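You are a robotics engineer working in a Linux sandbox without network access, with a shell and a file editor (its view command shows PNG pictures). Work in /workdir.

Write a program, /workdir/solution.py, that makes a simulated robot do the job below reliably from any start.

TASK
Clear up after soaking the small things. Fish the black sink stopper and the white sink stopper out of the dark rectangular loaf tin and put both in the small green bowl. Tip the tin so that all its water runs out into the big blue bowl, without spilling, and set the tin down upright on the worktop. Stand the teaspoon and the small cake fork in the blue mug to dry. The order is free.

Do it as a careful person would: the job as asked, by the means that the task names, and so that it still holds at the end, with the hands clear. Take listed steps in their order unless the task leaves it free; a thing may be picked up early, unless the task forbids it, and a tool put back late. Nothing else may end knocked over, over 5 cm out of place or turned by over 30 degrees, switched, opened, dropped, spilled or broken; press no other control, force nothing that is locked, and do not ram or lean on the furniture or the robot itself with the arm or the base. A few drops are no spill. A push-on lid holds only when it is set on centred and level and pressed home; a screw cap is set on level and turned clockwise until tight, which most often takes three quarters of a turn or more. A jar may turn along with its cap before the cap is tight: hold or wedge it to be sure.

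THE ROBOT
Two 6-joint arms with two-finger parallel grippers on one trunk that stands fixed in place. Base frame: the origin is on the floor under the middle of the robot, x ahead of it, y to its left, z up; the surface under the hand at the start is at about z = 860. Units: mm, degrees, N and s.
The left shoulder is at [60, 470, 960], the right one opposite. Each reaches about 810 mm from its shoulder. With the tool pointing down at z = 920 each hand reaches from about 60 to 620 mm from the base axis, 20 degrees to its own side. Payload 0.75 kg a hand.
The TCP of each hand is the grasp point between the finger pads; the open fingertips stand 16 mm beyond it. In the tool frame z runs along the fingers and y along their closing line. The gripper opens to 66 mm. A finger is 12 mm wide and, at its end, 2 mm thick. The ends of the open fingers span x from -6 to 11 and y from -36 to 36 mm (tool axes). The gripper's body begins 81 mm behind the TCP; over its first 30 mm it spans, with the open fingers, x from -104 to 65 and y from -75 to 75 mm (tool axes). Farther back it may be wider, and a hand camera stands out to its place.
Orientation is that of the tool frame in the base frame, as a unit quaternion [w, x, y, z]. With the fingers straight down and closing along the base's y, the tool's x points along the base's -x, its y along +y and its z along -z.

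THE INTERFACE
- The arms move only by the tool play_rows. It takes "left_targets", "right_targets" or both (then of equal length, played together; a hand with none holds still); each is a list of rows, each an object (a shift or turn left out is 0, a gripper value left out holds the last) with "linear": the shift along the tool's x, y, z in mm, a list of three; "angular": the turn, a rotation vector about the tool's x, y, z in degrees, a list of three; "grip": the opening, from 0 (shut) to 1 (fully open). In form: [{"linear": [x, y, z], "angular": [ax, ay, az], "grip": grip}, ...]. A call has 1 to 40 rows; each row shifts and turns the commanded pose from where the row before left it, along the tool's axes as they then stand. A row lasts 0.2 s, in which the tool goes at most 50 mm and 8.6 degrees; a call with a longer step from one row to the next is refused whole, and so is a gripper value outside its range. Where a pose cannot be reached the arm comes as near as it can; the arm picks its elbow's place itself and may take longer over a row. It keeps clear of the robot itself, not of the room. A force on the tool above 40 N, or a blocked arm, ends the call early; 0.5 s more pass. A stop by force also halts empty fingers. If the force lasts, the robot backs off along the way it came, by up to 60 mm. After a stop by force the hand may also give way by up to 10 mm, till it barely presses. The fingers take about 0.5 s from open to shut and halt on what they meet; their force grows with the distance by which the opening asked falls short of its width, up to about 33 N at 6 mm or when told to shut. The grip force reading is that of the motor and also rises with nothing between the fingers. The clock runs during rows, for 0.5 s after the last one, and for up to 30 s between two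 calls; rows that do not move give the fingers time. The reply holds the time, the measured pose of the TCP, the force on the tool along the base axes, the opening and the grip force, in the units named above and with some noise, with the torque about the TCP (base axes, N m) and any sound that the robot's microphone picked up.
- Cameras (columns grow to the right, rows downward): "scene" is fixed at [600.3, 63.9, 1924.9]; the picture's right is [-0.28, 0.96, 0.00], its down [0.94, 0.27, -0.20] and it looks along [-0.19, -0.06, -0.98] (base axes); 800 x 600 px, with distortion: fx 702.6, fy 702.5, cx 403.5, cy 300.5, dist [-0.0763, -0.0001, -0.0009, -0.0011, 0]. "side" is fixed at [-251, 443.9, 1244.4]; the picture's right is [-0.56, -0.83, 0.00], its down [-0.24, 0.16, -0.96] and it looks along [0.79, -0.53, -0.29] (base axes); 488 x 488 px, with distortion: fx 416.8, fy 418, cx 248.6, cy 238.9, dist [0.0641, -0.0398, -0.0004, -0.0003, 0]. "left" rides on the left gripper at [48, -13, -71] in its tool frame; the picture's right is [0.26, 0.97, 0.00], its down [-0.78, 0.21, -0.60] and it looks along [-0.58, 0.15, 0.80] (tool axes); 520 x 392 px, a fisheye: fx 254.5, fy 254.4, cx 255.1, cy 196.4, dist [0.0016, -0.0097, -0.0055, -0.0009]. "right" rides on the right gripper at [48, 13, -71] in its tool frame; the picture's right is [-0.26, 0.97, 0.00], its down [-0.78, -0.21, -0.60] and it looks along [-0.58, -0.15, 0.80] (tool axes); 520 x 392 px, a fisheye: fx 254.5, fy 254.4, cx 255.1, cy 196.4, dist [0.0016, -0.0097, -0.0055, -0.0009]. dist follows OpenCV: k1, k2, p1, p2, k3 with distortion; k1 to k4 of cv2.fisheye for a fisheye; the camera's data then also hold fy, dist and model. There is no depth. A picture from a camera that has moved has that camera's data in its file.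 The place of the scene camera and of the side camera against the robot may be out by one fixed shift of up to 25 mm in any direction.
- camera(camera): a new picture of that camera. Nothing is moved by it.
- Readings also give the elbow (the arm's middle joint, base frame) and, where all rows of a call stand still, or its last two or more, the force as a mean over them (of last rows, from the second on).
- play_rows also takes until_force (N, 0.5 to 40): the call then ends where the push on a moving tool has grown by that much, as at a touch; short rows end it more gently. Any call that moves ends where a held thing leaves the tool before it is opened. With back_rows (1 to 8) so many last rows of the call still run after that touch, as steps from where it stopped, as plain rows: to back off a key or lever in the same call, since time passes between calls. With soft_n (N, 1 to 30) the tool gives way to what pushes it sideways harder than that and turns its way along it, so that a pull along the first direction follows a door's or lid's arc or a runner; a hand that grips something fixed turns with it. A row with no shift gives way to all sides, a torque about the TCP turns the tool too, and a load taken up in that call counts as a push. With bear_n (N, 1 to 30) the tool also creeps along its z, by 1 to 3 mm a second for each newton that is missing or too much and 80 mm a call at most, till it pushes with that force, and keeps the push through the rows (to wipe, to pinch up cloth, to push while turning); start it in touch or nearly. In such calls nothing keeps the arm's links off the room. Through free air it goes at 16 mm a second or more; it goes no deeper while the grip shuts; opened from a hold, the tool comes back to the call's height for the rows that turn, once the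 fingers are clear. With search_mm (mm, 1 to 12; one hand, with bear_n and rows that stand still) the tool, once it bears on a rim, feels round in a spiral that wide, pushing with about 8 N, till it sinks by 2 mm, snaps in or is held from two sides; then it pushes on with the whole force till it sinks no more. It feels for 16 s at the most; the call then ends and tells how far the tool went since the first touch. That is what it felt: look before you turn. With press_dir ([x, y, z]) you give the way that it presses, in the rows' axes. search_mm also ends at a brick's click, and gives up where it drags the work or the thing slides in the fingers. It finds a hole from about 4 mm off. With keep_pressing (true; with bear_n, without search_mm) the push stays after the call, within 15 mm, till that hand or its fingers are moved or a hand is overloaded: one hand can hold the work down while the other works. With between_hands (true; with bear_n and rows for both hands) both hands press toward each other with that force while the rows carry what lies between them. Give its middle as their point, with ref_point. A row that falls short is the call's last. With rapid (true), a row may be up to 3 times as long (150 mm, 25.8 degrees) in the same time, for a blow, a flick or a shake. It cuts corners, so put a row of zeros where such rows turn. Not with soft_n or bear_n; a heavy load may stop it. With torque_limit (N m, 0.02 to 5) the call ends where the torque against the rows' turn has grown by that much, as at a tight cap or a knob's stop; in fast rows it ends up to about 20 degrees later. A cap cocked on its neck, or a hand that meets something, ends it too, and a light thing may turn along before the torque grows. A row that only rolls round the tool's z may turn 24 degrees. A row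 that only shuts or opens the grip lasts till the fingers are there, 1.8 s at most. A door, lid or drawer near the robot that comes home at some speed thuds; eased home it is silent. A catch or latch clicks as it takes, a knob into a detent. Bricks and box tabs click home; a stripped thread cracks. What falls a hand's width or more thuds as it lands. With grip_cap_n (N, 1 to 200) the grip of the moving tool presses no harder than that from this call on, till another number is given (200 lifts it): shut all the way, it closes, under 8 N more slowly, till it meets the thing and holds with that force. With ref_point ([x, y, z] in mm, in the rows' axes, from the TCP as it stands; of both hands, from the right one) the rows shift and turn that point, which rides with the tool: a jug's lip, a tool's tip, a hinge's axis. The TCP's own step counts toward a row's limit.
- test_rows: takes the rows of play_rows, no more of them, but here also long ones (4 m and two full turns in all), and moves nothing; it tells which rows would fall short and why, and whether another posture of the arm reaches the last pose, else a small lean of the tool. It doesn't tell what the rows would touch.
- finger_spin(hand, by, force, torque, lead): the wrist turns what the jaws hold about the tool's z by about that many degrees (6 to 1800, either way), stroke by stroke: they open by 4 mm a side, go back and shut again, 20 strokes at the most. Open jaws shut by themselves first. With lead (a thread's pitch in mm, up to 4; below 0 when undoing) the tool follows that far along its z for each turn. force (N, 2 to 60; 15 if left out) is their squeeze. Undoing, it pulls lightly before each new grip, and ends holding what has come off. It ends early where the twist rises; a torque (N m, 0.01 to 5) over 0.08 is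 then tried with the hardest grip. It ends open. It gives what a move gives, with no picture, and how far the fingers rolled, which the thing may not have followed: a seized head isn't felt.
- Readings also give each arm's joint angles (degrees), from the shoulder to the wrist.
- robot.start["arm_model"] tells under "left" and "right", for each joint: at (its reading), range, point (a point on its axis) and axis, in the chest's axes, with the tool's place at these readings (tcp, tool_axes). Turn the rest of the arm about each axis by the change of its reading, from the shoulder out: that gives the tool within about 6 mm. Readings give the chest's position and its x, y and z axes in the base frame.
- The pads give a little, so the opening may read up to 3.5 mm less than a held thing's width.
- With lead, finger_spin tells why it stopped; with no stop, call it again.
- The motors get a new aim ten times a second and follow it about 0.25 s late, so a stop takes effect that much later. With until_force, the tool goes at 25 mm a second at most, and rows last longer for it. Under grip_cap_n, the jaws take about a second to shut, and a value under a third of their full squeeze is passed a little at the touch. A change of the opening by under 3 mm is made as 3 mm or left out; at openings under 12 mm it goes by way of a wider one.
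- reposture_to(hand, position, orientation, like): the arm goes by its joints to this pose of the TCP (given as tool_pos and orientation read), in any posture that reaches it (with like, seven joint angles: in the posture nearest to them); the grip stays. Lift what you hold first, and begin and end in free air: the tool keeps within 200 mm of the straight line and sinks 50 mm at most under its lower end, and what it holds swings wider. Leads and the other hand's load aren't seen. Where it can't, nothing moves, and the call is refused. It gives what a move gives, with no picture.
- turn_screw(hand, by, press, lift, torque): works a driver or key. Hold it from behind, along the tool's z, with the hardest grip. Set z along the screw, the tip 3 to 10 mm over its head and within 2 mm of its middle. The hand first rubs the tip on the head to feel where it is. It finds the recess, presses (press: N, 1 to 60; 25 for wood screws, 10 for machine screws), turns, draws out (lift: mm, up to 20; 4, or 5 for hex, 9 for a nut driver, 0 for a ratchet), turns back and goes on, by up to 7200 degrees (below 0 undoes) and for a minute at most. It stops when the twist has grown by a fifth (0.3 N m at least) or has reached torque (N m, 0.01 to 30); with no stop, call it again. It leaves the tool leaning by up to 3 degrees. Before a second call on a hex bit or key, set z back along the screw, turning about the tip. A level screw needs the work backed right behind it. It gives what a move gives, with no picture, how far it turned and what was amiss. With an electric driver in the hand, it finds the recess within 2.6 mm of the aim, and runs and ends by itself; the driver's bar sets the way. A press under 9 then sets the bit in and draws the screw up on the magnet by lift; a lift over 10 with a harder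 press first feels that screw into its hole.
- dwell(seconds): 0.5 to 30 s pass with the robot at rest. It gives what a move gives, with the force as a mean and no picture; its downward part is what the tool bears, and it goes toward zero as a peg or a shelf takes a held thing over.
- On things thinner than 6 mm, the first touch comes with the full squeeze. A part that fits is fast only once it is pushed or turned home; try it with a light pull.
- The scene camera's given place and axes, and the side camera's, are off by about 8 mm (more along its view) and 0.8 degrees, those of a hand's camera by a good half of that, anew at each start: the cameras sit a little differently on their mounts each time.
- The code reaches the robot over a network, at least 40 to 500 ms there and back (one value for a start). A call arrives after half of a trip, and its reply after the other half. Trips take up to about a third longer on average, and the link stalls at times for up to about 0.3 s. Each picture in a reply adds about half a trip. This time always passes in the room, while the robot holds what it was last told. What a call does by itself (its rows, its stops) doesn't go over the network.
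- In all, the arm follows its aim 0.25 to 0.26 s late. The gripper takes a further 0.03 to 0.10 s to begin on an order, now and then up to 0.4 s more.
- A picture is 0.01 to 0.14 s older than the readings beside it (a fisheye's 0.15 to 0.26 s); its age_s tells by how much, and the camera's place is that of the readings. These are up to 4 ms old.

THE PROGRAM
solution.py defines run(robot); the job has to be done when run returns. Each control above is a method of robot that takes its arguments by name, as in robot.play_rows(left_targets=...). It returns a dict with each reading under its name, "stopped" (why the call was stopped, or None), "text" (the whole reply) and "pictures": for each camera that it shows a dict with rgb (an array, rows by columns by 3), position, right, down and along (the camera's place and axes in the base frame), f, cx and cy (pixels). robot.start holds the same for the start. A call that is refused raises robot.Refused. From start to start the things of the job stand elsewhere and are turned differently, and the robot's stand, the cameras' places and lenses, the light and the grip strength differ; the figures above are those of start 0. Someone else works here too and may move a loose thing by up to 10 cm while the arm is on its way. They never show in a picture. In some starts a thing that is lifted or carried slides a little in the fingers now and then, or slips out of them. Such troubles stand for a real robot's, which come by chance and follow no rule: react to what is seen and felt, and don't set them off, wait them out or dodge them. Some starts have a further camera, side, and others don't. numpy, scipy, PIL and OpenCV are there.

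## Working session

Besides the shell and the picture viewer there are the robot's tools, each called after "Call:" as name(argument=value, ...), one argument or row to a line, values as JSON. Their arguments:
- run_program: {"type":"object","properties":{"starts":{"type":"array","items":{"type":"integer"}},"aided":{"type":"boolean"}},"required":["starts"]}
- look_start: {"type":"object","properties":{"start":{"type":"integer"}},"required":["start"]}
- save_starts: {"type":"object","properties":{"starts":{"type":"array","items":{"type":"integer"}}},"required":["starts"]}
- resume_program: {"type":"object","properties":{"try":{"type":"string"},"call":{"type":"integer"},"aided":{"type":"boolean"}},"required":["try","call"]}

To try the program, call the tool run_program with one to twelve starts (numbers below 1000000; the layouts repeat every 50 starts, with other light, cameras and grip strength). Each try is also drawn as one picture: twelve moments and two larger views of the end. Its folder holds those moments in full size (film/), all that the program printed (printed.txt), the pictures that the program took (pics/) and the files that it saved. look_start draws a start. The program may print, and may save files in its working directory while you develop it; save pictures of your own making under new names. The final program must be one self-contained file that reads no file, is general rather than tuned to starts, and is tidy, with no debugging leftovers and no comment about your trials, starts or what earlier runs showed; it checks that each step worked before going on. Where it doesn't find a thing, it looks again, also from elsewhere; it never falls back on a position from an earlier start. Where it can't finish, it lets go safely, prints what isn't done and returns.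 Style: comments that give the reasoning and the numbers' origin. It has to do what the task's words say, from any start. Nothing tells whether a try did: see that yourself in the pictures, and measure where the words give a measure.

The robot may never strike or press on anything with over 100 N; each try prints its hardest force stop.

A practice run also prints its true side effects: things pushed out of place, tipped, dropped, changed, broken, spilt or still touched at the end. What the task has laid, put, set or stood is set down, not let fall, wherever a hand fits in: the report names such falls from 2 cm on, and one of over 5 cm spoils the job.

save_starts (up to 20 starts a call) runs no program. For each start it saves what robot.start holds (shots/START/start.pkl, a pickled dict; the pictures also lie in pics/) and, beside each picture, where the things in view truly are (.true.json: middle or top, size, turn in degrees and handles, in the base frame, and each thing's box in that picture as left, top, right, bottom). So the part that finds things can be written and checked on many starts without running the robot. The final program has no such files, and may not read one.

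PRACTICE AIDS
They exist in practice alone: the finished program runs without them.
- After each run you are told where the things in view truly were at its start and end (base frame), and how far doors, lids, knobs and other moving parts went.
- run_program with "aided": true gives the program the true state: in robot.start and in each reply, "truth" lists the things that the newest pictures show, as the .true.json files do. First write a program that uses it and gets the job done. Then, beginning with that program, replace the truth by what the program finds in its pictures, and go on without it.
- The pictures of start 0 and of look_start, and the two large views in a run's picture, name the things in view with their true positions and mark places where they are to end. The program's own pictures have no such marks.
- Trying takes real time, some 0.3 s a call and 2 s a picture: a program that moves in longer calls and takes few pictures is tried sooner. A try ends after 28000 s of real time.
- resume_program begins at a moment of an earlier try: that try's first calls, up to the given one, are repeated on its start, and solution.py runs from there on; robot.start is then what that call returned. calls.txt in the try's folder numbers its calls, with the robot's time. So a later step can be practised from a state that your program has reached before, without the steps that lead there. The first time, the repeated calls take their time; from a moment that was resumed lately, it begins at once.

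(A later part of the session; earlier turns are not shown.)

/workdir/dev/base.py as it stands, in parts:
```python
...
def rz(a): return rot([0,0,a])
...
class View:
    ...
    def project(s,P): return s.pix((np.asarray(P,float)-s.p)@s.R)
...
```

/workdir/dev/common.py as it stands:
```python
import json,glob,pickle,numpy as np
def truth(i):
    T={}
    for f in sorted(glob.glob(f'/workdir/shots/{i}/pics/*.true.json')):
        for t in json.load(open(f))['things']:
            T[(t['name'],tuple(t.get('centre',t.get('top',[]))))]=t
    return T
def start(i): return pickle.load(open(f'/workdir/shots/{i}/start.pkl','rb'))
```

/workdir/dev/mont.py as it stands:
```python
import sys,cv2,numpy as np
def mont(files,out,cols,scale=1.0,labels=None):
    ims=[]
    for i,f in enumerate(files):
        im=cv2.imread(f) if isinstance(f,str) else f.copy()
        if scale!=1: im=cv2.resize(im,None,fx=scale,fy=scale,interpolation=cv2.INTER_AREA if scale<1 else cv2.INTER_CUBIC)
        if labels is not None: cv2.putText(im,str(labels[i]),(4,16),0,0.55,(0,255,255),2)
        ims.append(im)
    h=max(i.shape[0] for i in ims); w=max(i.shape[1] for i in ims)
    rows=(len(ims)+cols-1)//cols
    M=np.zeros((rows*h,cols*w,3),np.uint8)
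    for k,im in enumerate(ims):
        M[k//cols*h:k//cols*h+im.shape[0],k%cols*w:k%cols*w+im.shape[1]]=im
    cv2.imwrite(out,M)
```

```bash
cd /workdir/dev; python3 - <<'E'
from base import *
from common import *
from mont import *
for s in (2,3):
    L=pickle.load(open(f'/workdir/runs/005_start{s}/log.pkl','rb'))
    for i,e in enumerate(L):
        if i>20: print(s,i,e['arms']['right']['p'],[(t['name'],t['centre']) for t in e['truth'] if t['name'] in('teaspoon','cake fork')])
ims=[]
for i in range(0,40):
    v=View(start(i)['pictures']['scene']); T=truth(i)
    row=[]
    for n in('teaspoon','cake fork'):
        t=[t for k,t in T.items() if k[0]==n][0]; c=np.array(t['centre']); a=t['yaw'] if n=='teaspoon' else -90
        X,Y=np.meshgrid(np.arange(-105,105,.9),np.arange(-50,50,.9)); P=np.stack([X,Y,0*X],-1)@rz(a).T+c
        uv=v.project(P).astype(np.float32); row.append(cv2.remap((255*(v.rgb[...,::-1]/255)**.7).astype(np.uint8),uv[...,0],uv[...,1],cv2.INTER_CUBIC))
    ims.append(np.vstack(row))
mont(ims,'z.png',8,1,list(range(40)))
E
```

```text
2 21 [ 297.  -468.  1160.5] [('teaspoon', [390.0, -276.0, 867.0]), ('cake fork', [490.0, -339.0, 863.0])]
2 22 [ 413.1 -192.3 1078.8] [('teaspoon', [390.0, -276.0, 867.0]), ('cake fork', [490.0, -339.0, 863.0])]
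2 23 [ 444.6 -160.5 1004.2] [('teaspoon', [390.0, -276.0, 867.0]), ('cake fork', [490.0, -339.0, 863.0])]
2 24 [ 444.8 -256.5  919.4] [('teaspoon', [395.0, -211.0, 867.0]), ('cake fork', [490.0, -339.0, 863.0])]
2 25 [ 443.5 -260.3  922.8] [('teaspoon', [394.0, -184.0, 867.0]), ('cake fork', [490.0, -339.0, 863.0])]
2 26 [ 425.3 -131.2 1078.3] [('teaspoon', [394.0, -184.0, 867.0]), ('cake fork', [490.0, -339.0, 863.0])]
2 27 [ 448.3 -177.5 1087.2] [('teaspoon', [394.0, -184.0, 867.0]), ('cake fork', [490.0, -339.0, 863.0])]
2 28 [ 512.8 -147.9 1102. ] [('teaspoon', [394.0, -184.0, 867.0]), ('cake fork', [490.0, -339.0, 863.0])]
2 29 [ 544.2 -120.7 1062.9] [('teaspoon', [394.0, -184.0, 867.0]), ('cake fork', [490.0, -339.0, 863.0])]
2 30 [ 548.3 -116.3 1124.2] [('teaspoon', [394.0, -184.0, 867.0]), ('cake fork', [490.0, -339.0, 863.0])]
2 31 [ 545.  -121.  1098.8] [('teaspoon', [394.0, -184.0, 867.0]), ('cake fork', [490.0, -339.0, 863.0])]
3 21 [ 295.7 -467.7 1160.5] [('teaspoon', [366.0, -102.0, 867.0]), ('cake fork', [490.0, -289.0, 863.0])]
3 22 [ 414.4 -141.4 1078.8] [('teaspoon', [366.0, -102.0, 867.0]), ('cake fork', [490.0, -289.0, 863.0])]
3 23 [ 446.5 -111.9  991.1] [('teaspoon', [366.0, -102.0, 867.0]), ('cake fork', [490.0, -289.0, 863.0])]
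3 24 [ 446.2 -208.4  916.2] [('teaspoon', [366.0, -102.0, 867.0]), ('cake fork', [423.0, -285.0, 863.0])]
3 25 [ 443.3 -211.3  921.6] [('teaspoon', [366.0, -102.0, 867.0]), ('cake fork', [423.0, -285.0, 863.0])]
3 26 [ 424.1  -81.4 1077.7] [('teaspoon', [366.0, -102.0, 867.0]), ('cake fork', [423.0, -285.0, 863.0])]
3 27 [ 449.1 -128.1 1086.8] [('teaspoon', [366.0, -102.0, 867.0]), ('cake fork', [423.0, -285.0, 863.0])]
3 28 [ 512.3  -99.2 1105.3] [('teaspoon', [366.0, -102.0, 867.0]), ('cake fork', [423.0, -285.0, 863.0])]
3 29 [ 545.4  -71.3 1064.3] [('teaspoon', [366.0, -102.0, 867.0]), ('cake fork', [423.0, -285.0, 863.0])]
3 30 [ 546.3  -66.2 1121.7] [('teaspoon', [366.0, -102.0, 867.0]), ('cake fork', [423.0, -285.0, 863.0])]
3 31 [ 545.   -71.8 1099.5] [('teaspoon', [366.0, -102.0, 867.0]), ('cake fork', [423.0, -285.0, 863.0])]
```

View /workdir/dev/z.png

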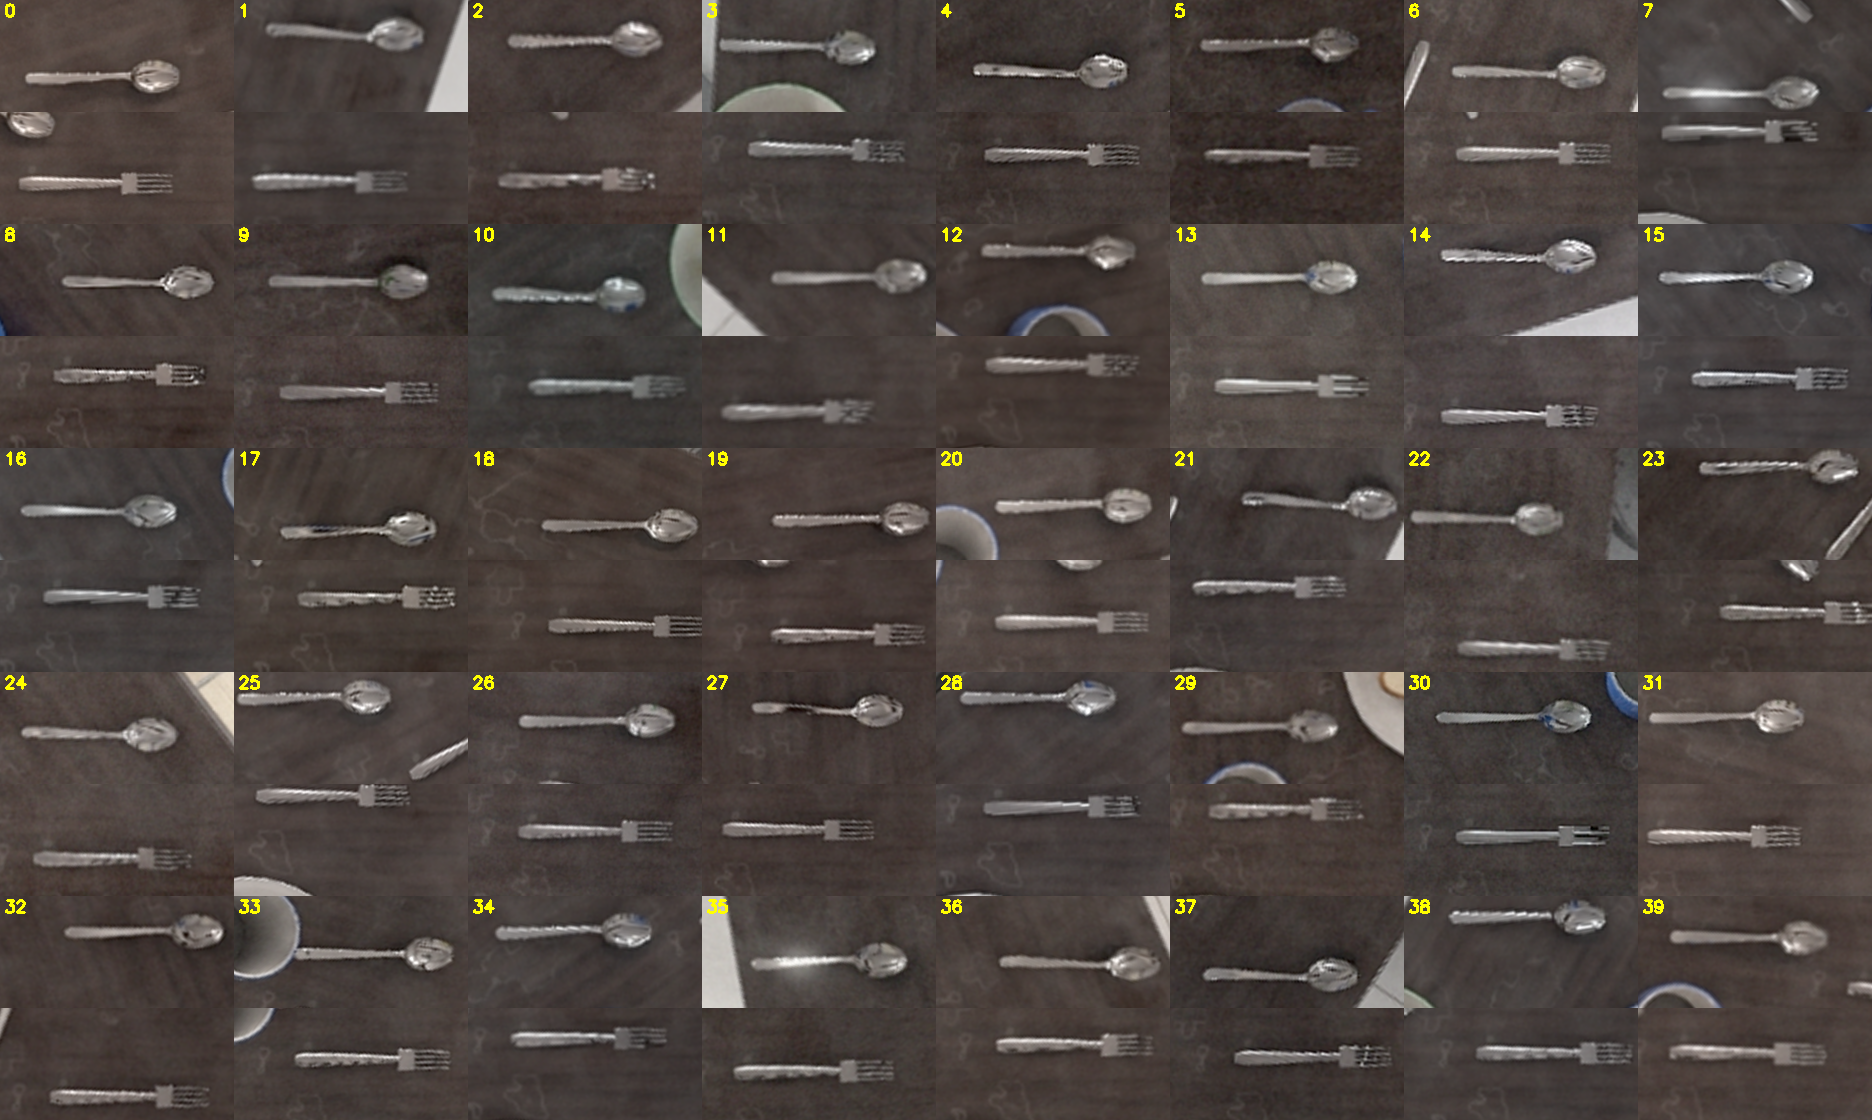

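```bash
cd /workdir; ls; ls dev runs; cat dev/base.py; cat dev/kin.py; cat dev/common.py
```

```text
dev
pics
runs
shots
solution.py
start0
dev:
base.py
common.py
exp1.py
exp2.py
fing.pkl
fing.py
fing2.py
fing3.pkl
fing3.py
jo.pkl
jo.py
jo2.py
kin.py
m0.png
m1.png
m2.png
m3.png
mont.py
rims.py
truth.txt
viewlog.py
z.png
zz.py

runs:
003_start0
004_start0
004_start1
005_start10
005_start2
005_start3
005_start8
import numpy as np, cv2, pickle, time
from scipy.spatial.transform import Rotation
from scipy.optimize import least_squares
np.set_printoptions(precision=1, suppress=True, linewidth=200)
UP=np.array([0.,0,1])
def rot(v): return cv2.Rodrigues(np.radians(np.asarray(v,float)))[0]
def rotvec(R): return np.degrees(Rotation.from_matrix(R).as_rotvec())
def rz(a): return rot([0,0,a])
def ry(a): return rot([0,a,0])
def rx(a): return rot([a,0,0])
def unit(v): return v/np.linalg.norm(v,axis=-1,keepdims=True)
DOWN=np.diag([-1.,1,-1])
def tool(yaw,lean=0,roll=0):
    "fingers down, leaning by lean toward heading yaw; roll about own z"
    return rz(yaw)@ry(-lean)@DOWN@rz(roll)
class View:
    def __init__(s,pic):
        s.rgb=pic.get('rgb'); s.p=np.array(pic['position'],float)
        R=np.array([pic['right'],pic['down'],pic['along']],float).T
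        u,_,vt=np.linalg.svd(R); s.R=u@vt
        s.f=np.array([pic['f'],pic.get('fy',pic['f'])]); s.c=np.array([pic['cx'],pic['cy']])
        s.k=np.array(pic.get('dist',[0]*5),float); s.fish=pic.get('model')=='fisheye'
    def pix(s,Q):
        x,y,z=Q[...,0],Q[...,1],Q[...,2]; k=s.k
        if s.fish:
            r=np.hypot(x,y)+1e-9; t=np.minimum(np.arctan2(r,z),1.45); t2=t*t
            g=t*(1+t2*(k[0]+t2*(k[1]+t2*(k[2]+t2*k[3]))))/r
            return np.stack([x*g,y*g],-1)*s.f+s.c
        z=np.maximum(z,1e-3); x=x/z; y=y/z; r2=np.minimum(x*x+y*y,2.0)
        g=1+r2*(k[0]+r2*(k[1]+r2*k[4]))
        return np.stack([x*g+2*k[2]*x*y+k[3]*(r2+2*x*x),y*g+k[2]*(r2+2*y*y)+2*k[3]*x*y],-1)*s.f+s.c
    def project(s,P): return s.pix((np.asarray(P,float)-s.p)@s.R)
    def ray_cam(s,uv):
        uv=np.asarray(uv,float); K=np.array([[s.f[0],0,s.c[0]],[0,s.f[1],s.c[1]],[0,0,1]])
        fn=cv2.fisheye.undistortPoints if s.fish else cv2.undistortPoints
        xy=fn(uv.reshape(-1,1,2),K,s.k).reshape(uv.shape)
        return unit(np.concatenate([xy,np.ones(xy.shape[:-1]+(1,))],-1))
    def on_plane(s,uv,z):
        d=s.ray_cam(uv)@s.R.T
        return s.p+d*((z-s.p[2])/d[...,2:])
class Arm:
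    def __init__(s,robot,side):
        s.robot=robot; s.side=side; s.read(robot.start); s.resync()
        s.sh=np.array([60.,470 if side=='left' else -470,960])
    def read(s,r):
        h=s.side; s.r=r
        s.p=np.array(r[h+'_tool_pos'],float); s.R=Rotation.from_quat(r[h+'_orientation'],scalar_first=True).as_matrix()
        s.force=np.array(r[h+'_contact_force']); s.width=r[h+'_grip_width']; s.q=np.array(r[h+'_joint angles'])[[0,1,3,4,5,6]]
        s.mom=np.array(r[h+'_moment'])
    def resync(s): s.cp,s.cR=s.p.copy(),s.R.copy()
    def az(s,p): return np.degrees(np.arctan2(p[1]-s.sh[1],p[0]-s.sh[0]))
    def play(s,poses,grip=None,still=0,**kw):
        rows=[]; p,R=s.cp,s.cR
        for P,Q in poses:
            rows.append({'linear':list(map(float,R.T@(P-p))),'angular':list(map(float,rotvec(R.T@Q)))}); p,R=P,Q
        rows+=[{} for _ in range(still)]
        if grip is not None: rows[0]['grip']=float(np.clip(grip/66,0,1))
        for i in range(0,len(rows),40):
            r=s.robot.play_rows(**{s.side+'_targets':rows[i:i+40]},**kw); s.read(r)
            if r['stopped']:
                print('STOP',r['stopped']); s.resync(); return r
        s.cp,s.cR=p,R
        return r
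    def line(s,a,b,step=35,turn=7):
        d=b[0]-a[0]; w=rotvec(a[1].T@b[1]); n=int(max(1,np.ceil(np.linalg.norm(d)/step),np.ceil(np.linalg.norm(w)/turn)))
        return [(a[0]+d*t,a[1]@rot(w*t)) for t in np.arange(1,n+1)/n]
    def go(s,p,R=None,step=35,turn=7,**kw):
        R=s.cR if R is None else R
        return s.play(s.line((s.cp,s.cR),(np.array(p,float),R),step,turn),**kw)
    def grip(s,w,still=1,**kw): return s.play([],grip=w,still=still,**kw)
    def show(s,tag=''):
        print(tag,'t',s.r['t'],'p',s.p,'lag',s.p-s.cp,rotvec(s.R@s.cR.T),'F',s.force,'M',s.r[s.side+'_moment'],'w',s.width,s.r[s.side+'_grasp_force'],'q',s.q, [l for l in s.r['text'].split('\n') if not l.startswith(('t:','left','right','chest'))])
LOG=[]
def snap(robot,cam,arms,tag=''):
    r=robot.camera(camera=cam)
    LOG.append(dict(tag=tag,cam=cam,pic=r['pictures'][cam],truth=r.get('truth'),arms={a.side:dict(p=a.p.copy(),R=a.R.copy(),q=a.q.copy(),w=a.width,F=a.force.copy()) for a in arms}))
    return r
def dump(): pickle.dump(LOG,open('log.pkl','wb'))
def thing(r,name): return [t for t in r['truth'] if t['name']==name]
from base import *
T2L=np.array([[0.,0,1],[0,1,0],[-1,0,0]])
def fk(q,side):
    s=-1 if side=='left' else 1; sh=np.array([60.,-470*s,960])
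    A=rz(s*q[0]); el=sh+A@ry(q[1]+11.31)@[0,0,305.94]; F=A@ry(q[1]+q[2]-90); wr=el+F@[300.,0,0]
    R=F@rx(s*q[3])@ry(q[4])@rx(s*q[5])@T2L
    return wr+R[:,2]*200,R
import json,glob,pickle,numpy as np
def truth(i):
    T={}
    for f in sorted(glob.glob(f'/workdir/shots/{i}/pics/*.true.json')):
        for t in json.load(open(f))['things']:
            T[(t['name'],tuple(t.get('centre',t.get('top',[]))))]=t
    return T
def start(i): return pickle.load(open(f'/workdir/shots/{i}/start.pkl','rb'))
```

```bash
cd /workdir/dev; cat fing.py fing2.py fing3.py rims.py mont.py viewlog.py exp2.py
```

```text
from base import *
from mont import *
from scipy.ndimage import map_coordinates
import copy
def chans(rgb,s=0.8):
    return cv2.GaussianBlur(np.sqrt(rgb.astype(np.float32)*255),(0,0),s)
def profile(img,uv,n,offs):
    P=(uv[:,None]+n[:,None]*offs[None,:,None]).astype(np.float32)
    return cv2.remap(img,P[...,0],P[...,1],cv2.INTER_LINEAR,borderMode=cv2.BORDER_REPLICATE)
def find_edges(img,uv,n,reach,pol=0):
    offs=np.arange(-reach-1,reach+1.01,0.5)
    pr=profile(img,uv,n,offs); g=(pr[:,4:]-pr[:,:-4])/2; o=offs[2:-2]
    s=np.sqrt((g**2).mean(-1)) if pol==0 else pol*g.mean(-1)
    k=np.argmax(s*np.exp(-0.5*(o/reach)**2),1); k=np.clip(k,1,len(o)-2); i=np.arange(len(k))
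    a,b,c=s[i,k-1],s[i,k],s[i,k+1]
    ok=(b>=a)&(b>=c)
    d=o[k]+0.5*np.clip(0.5*(a-c)/np.minimum(a-2*b+c,-1e-6),-1,1)
    return d,np.where(ok,b,0)
def hand_view(pic,p,R):
    v=View(pic); v.p=R.T@(v.p-p); v.R=R.T@v.R; return v
def fpts(m,w):
    # m: near tip xyz, far tip xyz, near slope xy, far slope xy
    P=[];T=[];S=[]
    for s in (1,-1):
        f=np.array([1,s,1]); o=np.array([0,s*w/2,0])
        a=m[0:3];b=m[3:6]; da=np.array([m[6],m[7],-1]); db=np.array([m[8],m[9],-1])
        for t in np.linspace(1.5,30,14): P.append((a+da*t)*f+o);T.append(da*f)
        for t in np.linspace(.2,.8,5): P.append((a+(b-a)*t)*f+o);T.append((b-a)*f/10)
        for t in np.linspace(1.5,55,20): P.append((b+db*t)*f+o);T.append(db*f)
    return np.array(P),np.array(T)
if __name__=='__main__':
    D=[]
    for j,run in enumerate(('004_start0','004_start1')):
        L=pickle.load(open(f'/workdir/runs/{run}/log.pkl','rb'))
        for i in (1,2,3,27,28,29):
            e=L[i]; a=e['arms'][e['cam']]; D.append((j*2+(e['cam']=='right'),hand_view(e['pic'],a['p'],a['R']),a['w']))
    # manual start from run 0 left
    obs=[(0,[(167,120),(167,143),(348,164),(339,184)]),(2,[(211,128),(208,153),(311,154),(302,176)])]
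    m=np.array([6,0,16,-6,0,16,.3,0,-.3,0.])
    def res0(x):
        r=[]
        for k,uv in obs:
            v=copy.copy(D[k][1]); w=D[k][2]; v.p=v.p+x[:3]
            P=np.array([[x[3],-w/2,16],[-x[3],-w/2,16],[x[3],w/2,16],[-x[3],w/2,16]])
            r.append((v.project(P)-uv).ravel())
        return np.concatenate(r)
    s=least_squares(res0,[0,0,0,6]); print(s.x,s.fun)
    v=copy.copy(D[0][1]); v.p=v.p+s.x[:3]
    for uv,sg in [((100,129),-1),((50,140),-1),((0,153),-1),((150,175),-1),((100,290),-1),((83,350),-1),((400,192),1),((440,230),1),((350,250),1),((365,380),1),((361,206),1),((142,161),-1),((385,383),1),((65,352),-1)]:
        d=v.R@v.ray_cam(np.array(uv)); print(uv,v.p+d*(sg*33-v.p[1])/d[1])
from fing import *
from common import *
from scipy.sparse import lil_matrix
def shifted(v,x):
    u=copy.copy(v); u.p=v.p+x[:3]; u.R=rot(x[3:6])@v.R if len(x)>3 else v.R; return u
def coarse(items,m):
    # items: (view,img,w); grid search over the camera shift
    g=np.stack(np.meshgrid(np.arange(-16,16.1,.8),np.arange(-12,12.1,.8),np.arange(-16,16.1,2),indexing='ij'),-1).reshape(-1,3)
    tot=0
    for v,img,w in items:
        P,T=fpts(m,w); P=P[::2];T=T[::2]
        gx=cv2.Sobel(img,-1,1,0)/8; gy=cv2.Sobel(img,-1,0,1)/8
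        t=unit(v.project(P+T)-v.project(P)); 
        uv=v.project(P[None]-g[:,None]).astype(np.float32)
        a=cv2.remap(gx,uv[...,0],uv[...,1],1); b=cv2.remap(gy,uv[...,0],uv[...,1],1)
        s=np.sqrt(((a*t[:,1,None]-b*t[:,0,None])**2).mean(-1)); 
        tot=tot+np.sqrt(np.minimum(s,12)).mean(1)
    return g[np.argmax(tot)],tot.max()/len(items)
if __name__=='__main__':
    m=np.array([4.6,0,16,-4.6,0,16,.32,0,-.2,0.])
    G=[]
    for j,run in enumerate(('004_start0','004_start1')):
        L=pickle.load(open(f'/workdir/runs/{run}/log.pkl','rb'))
        for ii in ((1,2,3,8,14),(27,28,29,24,26)):
            it=[]
            for i in ii:
                e=L[i]; a=e['arms'][e['cam']]; it.append((hand_view(e['pic'],a['p'],a['R']),chans(e['pic']['rgb']),a['w']))
            G.append(it)
    for i in range(2,40):
        s=start(i)
        for h in('left','right'):
            R=Rotation.from_quat(s[h+'_orientation'],scalar_first=True).as_matrix()
            G.append([(hand_view(s['pictures'][h],np.array(s[h+'_tool_pos']),R),chans(s['pictures'][h]['rgb']),s[h+'_grip_width'])])
    X=np.zeros((len(G),6))
    for k,it in enumerate(G): X[k,:3],sc=coarse(it,m)
    print(X[:,:3].mean(0),X[:,:3].std(0))
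    for reach in (6,4,3,2):
        O=[]
        for k,it in enumerate(G):
            for v,img,w in it:
                u=shifted(v,X[k]); P,T=fpts(m,w); uv=u.project(P); t=unit(u.project(P+T)-uv); n=t[:,::-1]*[1,-1]
                d,s=find_edges(img,uv,n,reach); ok=(s>1.5)&(uv>3).all(1)&(uv<[516,388]).all(1)
                O.append((k,v,w,uv+n*d[:,None],n,ok*np.minimum(s/5,1)))
        def res(x):
            mm=x[:10]; XX=x[10:].reshape(-1,6); r=[]
            for k,v,w,q,n,wt in O: r.append(((shifted(v,XX[k]).project(fpts(mm,w)[0])-q)*n).sum(1)*wt)
            r.append((XX/[10,10,10,1,1,1]).ravel())
            return np.concatenate(r)
        x0=np.r_[m,X.ravel()]; S=lil_matrix((len(res(x0)),len(x0))); a=0
        for k,v,w,q,n,wt in O: S[a:a+len(q),:10]=1; S[a:a+len(q),10+6*k:16+6*k]=1; a+=len(q)
        for j in range(X.size): S[a+j,10+j]=1
        s=least_squares(res,x0,jac_sparsity=S,loss='cauchy',f_scale=0.5,x_scale='jac',max_nfev=25); m=s.x[:10]; X=s.x[10:].reshape(-1,6)
        print(np.round(m,3).tolist(),np.median(abs(s.fun)))
    np.set_printoptions(precision=2)
    print(X[:12]); print('left',X[0::2].mean(0),X[0::2].std(0)); print('right',X[1::2].mean(0),X[1::2].std(0))
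    pickle.dump((m,X),open('fing.pkl','wb'))
    ims=[]
    for k in list(range(0,16)):
        v,img,w=G[k][0]; im=cv2.cvtColor(img.astype(np.uint8),cv2.COLOR_RGB2BGR)
        for p in shifted(v,X[k]).project(fpts(m,w)[0]): cv2.circle(im,tuple(int(round(a)) for a in p),1,(0,0,255),-1)
        ims.append(im)
    mont(ims,'z.png',4,0.9)
from fing2 import *
ZN=np.array([16,4,-8,-20.]); ZF=np.array([16,4,-10,-25,-42.])
def fpts(m,w):
    near=np.c_[m[0:4],m[4:8],ZN]; far=np.c_[m[8:13],m[13:18],ZF]; near[0,2]=16+m[18]; far[0,2]=16-m[18]; far[0,0]=6-m[0]
    P=[];T=[]
    for s in (1,-1):
        f=np.array([1,s,1]); o=np.array([0,s*w/2,0])
        K=np.r_[near[::-1],far]
        for a,b in zip(K[:-1],K[1:]):
            for t in (.15,.38,.62,.85): P.append((a+(b-a)*t)*f+o);T.append(unit(b-a)*f)
    return np.array(P),np.array(T)
import fing2; fing2.fpts=fpts
if __name__=='__main__':
    m=np.r_[7.8,10.4,13,15.5,.3,4,8,12,-1.8,-6,-11,-16,-22,0,1,2.5,4,5,.4,0]
    G=[]
    for run,sets in [('004_start0',((1,2,3),(27,28,29))),('004_start1',((1,2,3),(27,28,29)))]+[(f'005_start{s}',((0,1,2,3),(4,5,6,7))) for s in (2,3,8,10)]:
        L=pickle.load(open(f'/workdir/runs/{run}/log.pkl','rb'))
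        for ii in sets:
            it=[]
            for i in ii:
                e=L[i]; a=e['arms'][e['cam']]; it.append((hand_view(e['pic'],a['p'],a['R']),chans(e['pic']['rgb']),a['w']))
            G.append(it)
    X=np.zeros((len(G),6))
    for k,it in enumerate(G): X[k,:3],sc=coarse(it[:2],m)
    for reach in (8,6,4,3,2):
        O=[]
        for k,it in enumerate(G):
            for v,img,w in it:
                u=shifted(v,X[k]); P,T=fpts(m,w); uv=u.project(P); t=unit(u.project(P+T)-uv); n=t[:,::-1]*[1,-1]
                d,s=find_edges(img,uv,n,reach); ok=(s>8)&(uv>3).all(1)&(uv<[516,388]).all(1)
                O.append((k,v,w,uv+n*d[:,None],n,ok*1.))
        def res(x):
            mm=x[:20]; XX=x[20:].reshape(-1,6); r=[]
            for k,v,w,q,n,wt in O: r.append(((shifted(v,XX[k]).project(fpts(mm,w)[0])-q)*n).sum(1)*wt)
            r.append((XX/[30,30,30,2,2,2]).ravel()); r.append([mm[19],(mm[0]+mm[8]-6),*(mm[4:8]/40),*(mm[13:18]/40)])
            return np.concatenate(r)
        x0=np.r_[m,X.ravel()]
        S=lil_matrix((len(res(x0)),len(x0))); a=0
        for k,v,w,q,n,wt in O: S[a:a+len(q),:20]=1; S[a:a+len(q),20+6*k:26+6*k]=1; a+=len(q)
        for j in range(X.size): S[a+j,20+j]=1
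        S[-11:,:20]=1
        from scipy.optimize._numdiff import approx_derivative
        s=least_squares(res,x0,jac=lambda x:approx_derivative(res,x,method='2-point',sparsity=S,abs_step=1e-4).toarray(),loss='cauchy',f_scale=reach/6,x_scale='jac',max_nfev=15); m=s.x[:20]; X=s.x[20:].reshape(-1,6)
        print(np.round(m,2).tolist(),np.percentile(abs(s.fun),[50,80,95])*10)
    np.set_printoptions(precision=2)
    print(X); print(X.mean(0))
    pickle.dump((m,X),open('fing3.pkl','wb'))
    ims=[]
    for k in list(range(0,12)):
        v,img,w=G[k][0]; im=cv2.cvtColor(img.astype(np.uint8),cv2.COLOR_RGB2BGR)
        for p in shifted(v,X[k]).project(fpts(m,w)[0]): cv2.circle(im,tuple(int(round(a)) for a in p),1,(0,0,255),-1)
        ims.append(im)
    mont(ims,'z.png',4,0.9)
from fing import *
def circle(r,z,n=72):
    a=np.arange(n)*2*np.pi/n; N=np.c_[np.cos(a),np.sin(a),0*a]
    return N*r+[0,0,z],N
def rrect(a,b,r,z,step=7):
    P=[];N=[]
    for s in(1,-1):
        for x in np.arange(-a+r,a-r+.1,(2*a-2*r)/round((2*a-2*r)/step)): P.append([x,s*b,z]);N.append([0,s,0])
        for y in np.arange(-b+r,b-r+.1,(2*b-2*r)/round((2*b-2*r)/step)): P.append([s*a,y,z]);N.append([s,0,0])
        for t in(1,-1):
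            for an in np.radians([30,60]):
                n=np.array([s*np.cos(an),t*np.sin(an),0]); P.append([s*(a-r),t*(b-r),z]+n*r);N.append(n)
    return np.array(P,float),np.array(N,float)
DIM={'serving bowl':[123,959],'cereal bowl':[73,927],'blue mug':[37,954],'side plate':[99,879],'loaf tin':[125,65,15,929],'sink stopper':[24,868]}
def model(name,d=None):
    d=DIM[name] if d is None else d
    if name=='loaf tin': return rrect(*d)
    return circle(*d,n=int(max(24,d[0]*.7)))
def placed(t,d=None):
    P,N=model(t['name'],d); c=np.array(t.get('centre',t.get('top')),float); c[2]=0
    R=rz(t['yaw']) if t['name']=='loaf tin' else np.eye(3)
    return P@R.T+c,N@R.T
def finger_mask(v,w,m):
    M=np.zeros(v.rgb.shape[:2],np.uint8)
    for s in(1,-1):
        K=np.array([[7,0,18],[-7,0,18],[-22,0,-55],[-25,0,-75],[-20,30,-75],[30,30,-70],[32,20,-45],[28,0,-45]],float)
        Q=np.concatenate([np.linspace(a,b,8) for a,b in zip(K,np.roll(K,-1,0))]); Q[:,1]=s*(Q[:,1]+w/2)
        cv2.fillPoly(M,[np.round(v.project(Q)).astype(np.int32)],1)
    M=cv2.dilate(M,np.ones((9,9),np.uint8))
    y,x=np.mgrid[:392,:520]; M[np.hypot(x-v.c[0],y-v.c[1])>258]=1
    M[:3]=1;M[-3:]=1;M[:,:3]=1;M[:,-3:]=1
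    return M
def moved(v,x,piv):
    u=copy.copy(v); D=rot(x[3:6]); u.p=piv+D@(v.p-piv)+x[:3]; u.R=D@v.R; return u
def visible(M,uv):
    i=np.round(uv).astype(int); ok=(i>=0).all(1)&(i[:,0]<M.shape[1])&(i[:,1]<M.shape[0])
    ok[ok]=M[i[ok,1],i[ok,0]]==0; return ok
def observe(u,img,M,t,reach,d=None):
    P,N=placed(t,d); uv=u.project(P); T=np.cross(UP,N); tt=unit(u.project(P+T)-uv); n=tt[:,::-1]*[1,-1]
    n*=np.sign(((u.project(P+N)-uv)*n).sum(1))[:,None]
    pol=0 if t['name']=='sink stopper' else -1
    dd,s=find_edges(img,uv,n,reach,pol); q=uv+n*dd[:,None]
    return q,n,visible(M,uv)*visible(M,q)*np.clip(s/4,0,1)*(s>1.2)
def fitcam(v,img,M,T,piv):
    x=np.zeros(6)
    # coarse rotation search
    P,N=[np.concatenate(a) for a in zip(*[placed(t) for t in T])]
    gx=cv2.Sobel(img.mean(-1),-1,1,0)/8; gy=cv2.Sobel(img.mean(-1),-1,0,1)/8
    gx=cv2.GaussianBlur(gx*(M==0),(0,0),2);gy=cv2.GaussianBlur(gy*(M==0),(0,0),2)
    uv=v.project(P); n=unit(v.project(P+np.cross(UP,N))-uv)[:,::-1]*[1,-1]; n*=np.sign(((v.project(P+N)-uv)*n).sum(1))[:,None]
    g=np.stack(np.meshgrid(*[np.arange(-8,8.1,1)]*3),-1).reshape(-1,3); D=Rotation.from_rotvec(g,degrees=True).as_matrix()
    Q=np.einsum('pi,kij->kpj',P-piv,D)+piv; uv=v.project(Q).astype(np.float32)
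    s=-(cv2.remap(gx,uv[...,0],uv[...,1],1)*n[:,0]+cv2.remap(gy,uv[...,0],uv[...,1],1)*n[:,1])
    x[3:]=g[np.argmax(np.sqrt(np.clip(s,0,8)).sum(1))]
    for reach in(10,6,4,3,2):
        u=moved(v,x,piv); O=[observe(u,img,M,t,reach) for t in T]; q,n,w=[np.concatenate(a) for a in zip(*O)]
        f=lambda x:np.r_[((moved(v,x,piv).project(P)-q)*n).sum(1)*w,x/[20,20,20,10,10,10]]
        s=least_squares(f,x,loss='cauchy',f_scale=reach/4); x=s.x
    cov=np.linalg.inv(s.jac.T@s.jac)
    return x,np.sqrt(np.diag(cov)),O,np.sqrt(np.mean(s.fun[:-6][w>0]**2))
if __name__=='__main__':
    m,X=pickle.load(open('fing.pkl','rb')); ims=[]; ALL=[]
    for j,run in enumerate(('004_start0','004_start1')):
        L=pickle.load(open(f'/workdir/runs/{run}/log.pkl','rb'))
        TT={(t['name'],tuple(t.get('centre',t.get('top',[])))):t for e in L for t in e['truth']}
        T=[t for t in TT.values() if t['name'] in DIM]
        for i,e in enumerate(L):
            if e['cam']=='scene' or e['arms'][e['cam']]['w']<60: continue
            a=e['arms'][e['cam']]; v=hand_view(e['pic'],a['p'],a['R']); xx=X[2*j+(e['cam']=='right')]
            v.p=v.p+xx[:3]+[3.2,0,0]; v.R=rot(xx[3:])@v.R; 
            vv=copy.copy(v); vv.p=v.p-[3.2,0,0]; M=finger_mask(vv,a['w'],m)
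            v.p=a['p']+a['R']@v.p; v.R=a['R']@v.R; img=chans(v.rgb)
            x,sd,O,rms=fitcam(v,img,M,T,a['p'])
            az=np.degrees(np.arctan2(a['p'][1]-(470 if e['cam']=='left' else -470),a['p'][0]-60))
            print(j,i,e['cam'],'q',a['q'],'dp',rz(-az)@x[:3],'dR',rz(-az)@x[3:],'sd',sd,'%.2f'%rms)
            ALL.append((v,x,a['p'],O,T))
            im=cv2.cvtColor(img.astype(np.uint8),cv2.COLOR_RGB2BGR); im[M>0]//=2
            for t in T:
                for p in moved(v,x,a['p']).project(placed(t)[0]): cv2.circle(im,tuple(int(round(a)) for a in p),1,(0,0,255),-1)
            if j==0: ims.append(im)
    mont(ims[:20],'z.png',4,.9)
import sys,cv2,numpy as np
def mont(files,out,cols,scale=1.0,labels=None):
    ims=[]
    for i,f in enumerate(files):
        im=cv2.imread(f) if isinstance(f,str) else f.copy()
        if scale!=1: im=cv2.resize(im,None,fx=scale,fy=scale,interpolation=cv2.INTER_AREA if scale<1 else cv2.INTER_CUBIC)
        if labels is not None: cv2.putText(im,str(labels[i]),(4,16),0,0.55,(0,255,255),2)
        ims.append(im)
    h=max(i.shape[0] for i in ims); w=max(i.shape[1] for i in ims)
    rows=(len(ims)+cols-1)//cols
    M=np.zeros((rows*h,cols*w,3),np.uint8)
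    for k,im in enumerate(ims):
        M[k//cols*h:k//cols*h+im.shape[0],k%cols*w:k%cols*w+im.shape[1]]=im
    cv2.imwrite(out,M)
import sys,pickle,cv2
from mont import *
d=sys.argv[1]; L=pickle.load(open(f'/workdir/runs/{d}/log.pkl','rb'))
idx=eval(sys.argv[2]) if len(sys.argv)>2 else range(len(L))
cols=int(sys.argv[3]) if len(sys.argv)>3 else 4
sc=float(sys.argv[4]) if len(sys.argv)>4 else 0.9
ims=[]
for i in idx:
    im=L[i]['pic']['rgb'][...,::-1]; im=(255*(im/255.)**0.75).astype('uint8')
    s=sc*520/im.shape[1] if im.shape[1]>=im.shape[0]*1.2 else sc*392/im.shape[0]
    ims.append(cv2.resize(im,None,fx=s,fy=s,interpolation=cv2.INTER_AREA if s<1 else cv2.INTER_CUBIC))
mont(ims,'/workdir/dev/z.png',cols,1,[f"{i} {L[i]['tag']}" for i in idx])
def run(robot):
    L=Arm(robot,'left'); Rr=Arm(robot,'right'); A=[L,Rr]
    big=np.array(thing(robot.start,'serving bowl')[0]['centre']); tin=np.array(thing(robot.start,'loaf tin')[0]['centre'])
    def at(a,p,lean,roll=0,dyaw=0,tag=''):
        p=np.array(p,float); a.go(p,tool(a.az(p)+dyaw,lean,roll),still=1); snap(robot,a.side,A,tag)
    for a,s in ((L,1),(Rr,-1)):
        at(a,[400,s*330,1220],60,tag='wall')
        at(a,[420,s*250,1200],85,tag='wall')
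        for w in (48,30):
            a.grip(w,still=2); snap(robot,a.side,A,'wall')
        a.grip(66,still=2)
        a.go([300,s*470,1160],tool(0))
    snap(robot,'scene',A)
    for dx,dy,z,lean,roll,dyaw in [(-80,-80,1100,0,0,0),(-50,0,990,0,0,0),(0,-30,1000,10,0,0),(-60,-50,1050,20,90,0),(-60,-100,1100,20,170,0),(-40,-130,1120,50,170,0),(-20,-130,1120,80,170,0),(-60,-130,1120,30,90,0),(-60,-130,1120,50,90,-60),(-60,-130,1120,20,0,0),(-60,-130,1120,20,-90,0),(-60,-130,1120,50,-90,60),(-150,-200,1050,0,0,0)]:
        at(L,[tin[0]+dx,tin[1]+dy,z],lean,roll,dyaw)
    L.go([300,470,1150],tool(0))
    for dx,dy,z,lean,roll,dyaw in [(-180,-260,1080,0,0,0),(-150,-230,1000,10,0,0),(-150,-330,930,10,0,0),(-150,-330,930,20,0,50),(-170,-200,1080,20,70,0),(-150,-250,1100,40,170,0),(-80,-220,1100,60,170,0),(-50,-190,1060,70,170,0),(-50,-190,1150,75,170,0),(-50,-190,1100,60,0,0)]:
        at(Rr,[big[0]+dx,big[1]+dy,z],lean,roll,dyaw)
    dump()
```

```bash
cd /workdir/dev; cat jo2.py; head -c 3000 truth.txt; python -c "
import json
print(json.dumps(json.load(open('/workdir/shots/0/pics/000_scene.true.json')))[:3500])"; ls /workdir/shots/0/pics
```

```text
from jo import *
np.set_printoptions(precision=2)
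def pred(d,z,mode):
    a=d['a']; p0,R0=fk(a['q'],d['side']); p1,R1=fk(a['q']+z[:6],d['side'])
    Rt=R1@rot(z[6:9]); pt=p1+R1@z[9:12]
    if mode>=2:
        # the turn about the tool point in the base frame and a base shift
        Rt=rot(z[12:15])@Rt; pt=pt+z[15:18]
    return np.r_[pt-p0,rotvec(Rt@R0.T)]
for mode in (1,2):
  tot=[]
  for j in range(6):
    for side in('left','right'):
        S=[d for d in D if d['j']==j and d['side']==side and d['rms']<0.7 and 'H' in d and np.abs(d['x']).max()<25]
        U=[np.linalg.cholesky(np.linalg.inv(np.linalg.inv(d['H'])+np.diag([1,1,1,.04,.04,.04]))).T for d in S]
        pr=np.r_[[3]*6,[.7]*3,[1.5]*3,[3]*3,[8]*3]
        f=lambda z:np.concatenate([u@(pred(d,z,mode)-d['x']) for d,u in zip(S,U)]+[z/pr])
        s=least_squares(f,np.zeros(18),loss='soft_l1'); r=np.array([pred(d,s.x,mode)-d['x'] for d in S])
        print(mode,j,side,len(S),'z',s.x[:12 if mode==1 else 18],'chi',np.sqrt(np.mean(s.fun[:-18]**2)).round(2),np.median(abs(r),0)*1.5)
        if mode==1 and j in (4,):
            for d,rr in zip(S,r): print('   ',d['i'],d['a']['q'].round(),d['x'],rr,d['sd'].round(1))
0
    blue mug (550.0, -60.0, 867.0) [51.0, 51.0] 0.0 None 
    cake fork (490.0, -289.0, 863.0) [20.0, 6.0, 138.0] 0.0 89 
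    cereal bowl (364.0, 133.0, 894.0) [150.0, 148.0, 68.0] 78.0 0 
    dark worktop (660.0, 100.0, 860.0) [1440.0, 680.0] -90.0 None 
    loaf tin (530.0, 330.0, 895.0) [250.0, 130.0, 70.0] 0.0 0 
    serving bowl (595.0, 120.0, 910.0) [250.0, 246.0, 100.0] -90.0 0 
    sink stopper (480.0, 330.0, 877.0) [48.0, 48.0, 26.0] -90.0 0 
    sink stopper (580.0, 330.0, 877.0) [48.0, 48.0, 26.0] -90.0 0 
    teaspoon (420.0, -183.0, 867.0) [140.0, 29.0, 14.0] -72.0 0 [[414.0, -165.0, 867.0]]
1
    blue mug (550.0, -60.0, 867.0) [51.0, 51.0] 0.0 None 
    cake fork (490.0, -289.0, 863.0) [20.0, 6.0, 138.0] 0.0 89 
    cereal bowl (360.0, 137.0, 894.0) [150.0, 148.0, 68.0] 113.0 0 
    dark worktop (660.0, 100.0, 860.0) [1440.0, 680.0] -90.0 None 
{"time_s": 0.0, "things": [{"name": "sink stopper", "centre": [480.0, 330.0, 877.0], "size": [48.0, 48.0, 26.0], "yaw": -90.0, "tilt": 0, "foot_top_z": [864.0, 890.0], "box": [588, 411, 620, 443]}, {"name": "cereal bowl", "centre": [364.0, 133.0, 894.0], "size": [150.0, 148.0, 68.0], "yaw": 78.0, "tilt": 0, "foot_top_z": [860.0, 928.0], "box": [451, 263, 553, 364]}, {"name": "sink stopper", "centre": [580.0, 330.0, 877.0], "size": [48.0, 48.0, 26.0], "yaw": -90.0, "tilt": 0, "foot_top_z": [864.0, 890.0], "box": [572, 476, 605, 509]}, {"name": "loaf tin", "centre": [530.0, 330.0, 895.0], "size": [250.0, 130.0, 70.0], "yaw": 0.0, "tilt": 0, "foot_top_z": [860.0, 930.0], "box": [544, 365, 668, 559]}, {"name": "serving bowl", "centre": [595.0, 120.0, 910.0], "size": [250.0, 246.0, 100.0], "yaw": -90.0, "tilt": 0, "foot_top_z": [860.0, 960.0], "box": [362, 373, 546, 561]}, {"name": "dark worktop", "top": [660.0, 100.0, 860.0], "size": [1440.0, 680.0], "yaw": -90.0, "box": [-5, 140, 811, 603]}, {"name": "teaspoon", "centre": [420.0, -183.0, 867.0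], "size": [140.0, 29.0, 14.0], "yaw": -72.0, "tilt": 0, "foot_top_z": [860.0, 874.0], "handles": [[414.0, -165.0, 867.0]], "box": [246, 290, 336, 308]}, {"name": "blue mug", "top": [550.0, -60.0, 867.0], "size": [51.0, 51.0], "yaw": 0.0}, {"name": "cake fork", "centre": [490.0, -289.0, 863.0], "size": [20.0, 6.0, 138.0], "yaw": 0.0, "tilt": 89, "foot_top_z": [859.0, 866.0], "box": [170, 306, 256, 337]}, {"name": "tumbler", "centre": [430.0, -650.0, 906.0], "size": [80.0, 78.0, 92.0], "yaw": -90.0, "tilt": 0, "foot_top_z": [860.0, 952.0], "box": [-7, 183, 41, 248]}]}
000_left.json
000_left.png
000_left.true.json
000_right.json
000_right.png
000_right.true.json
000_scene.json
000_scene.png
000_scene.true.json
000_side.json
000_side.png
000_side.true.json
```

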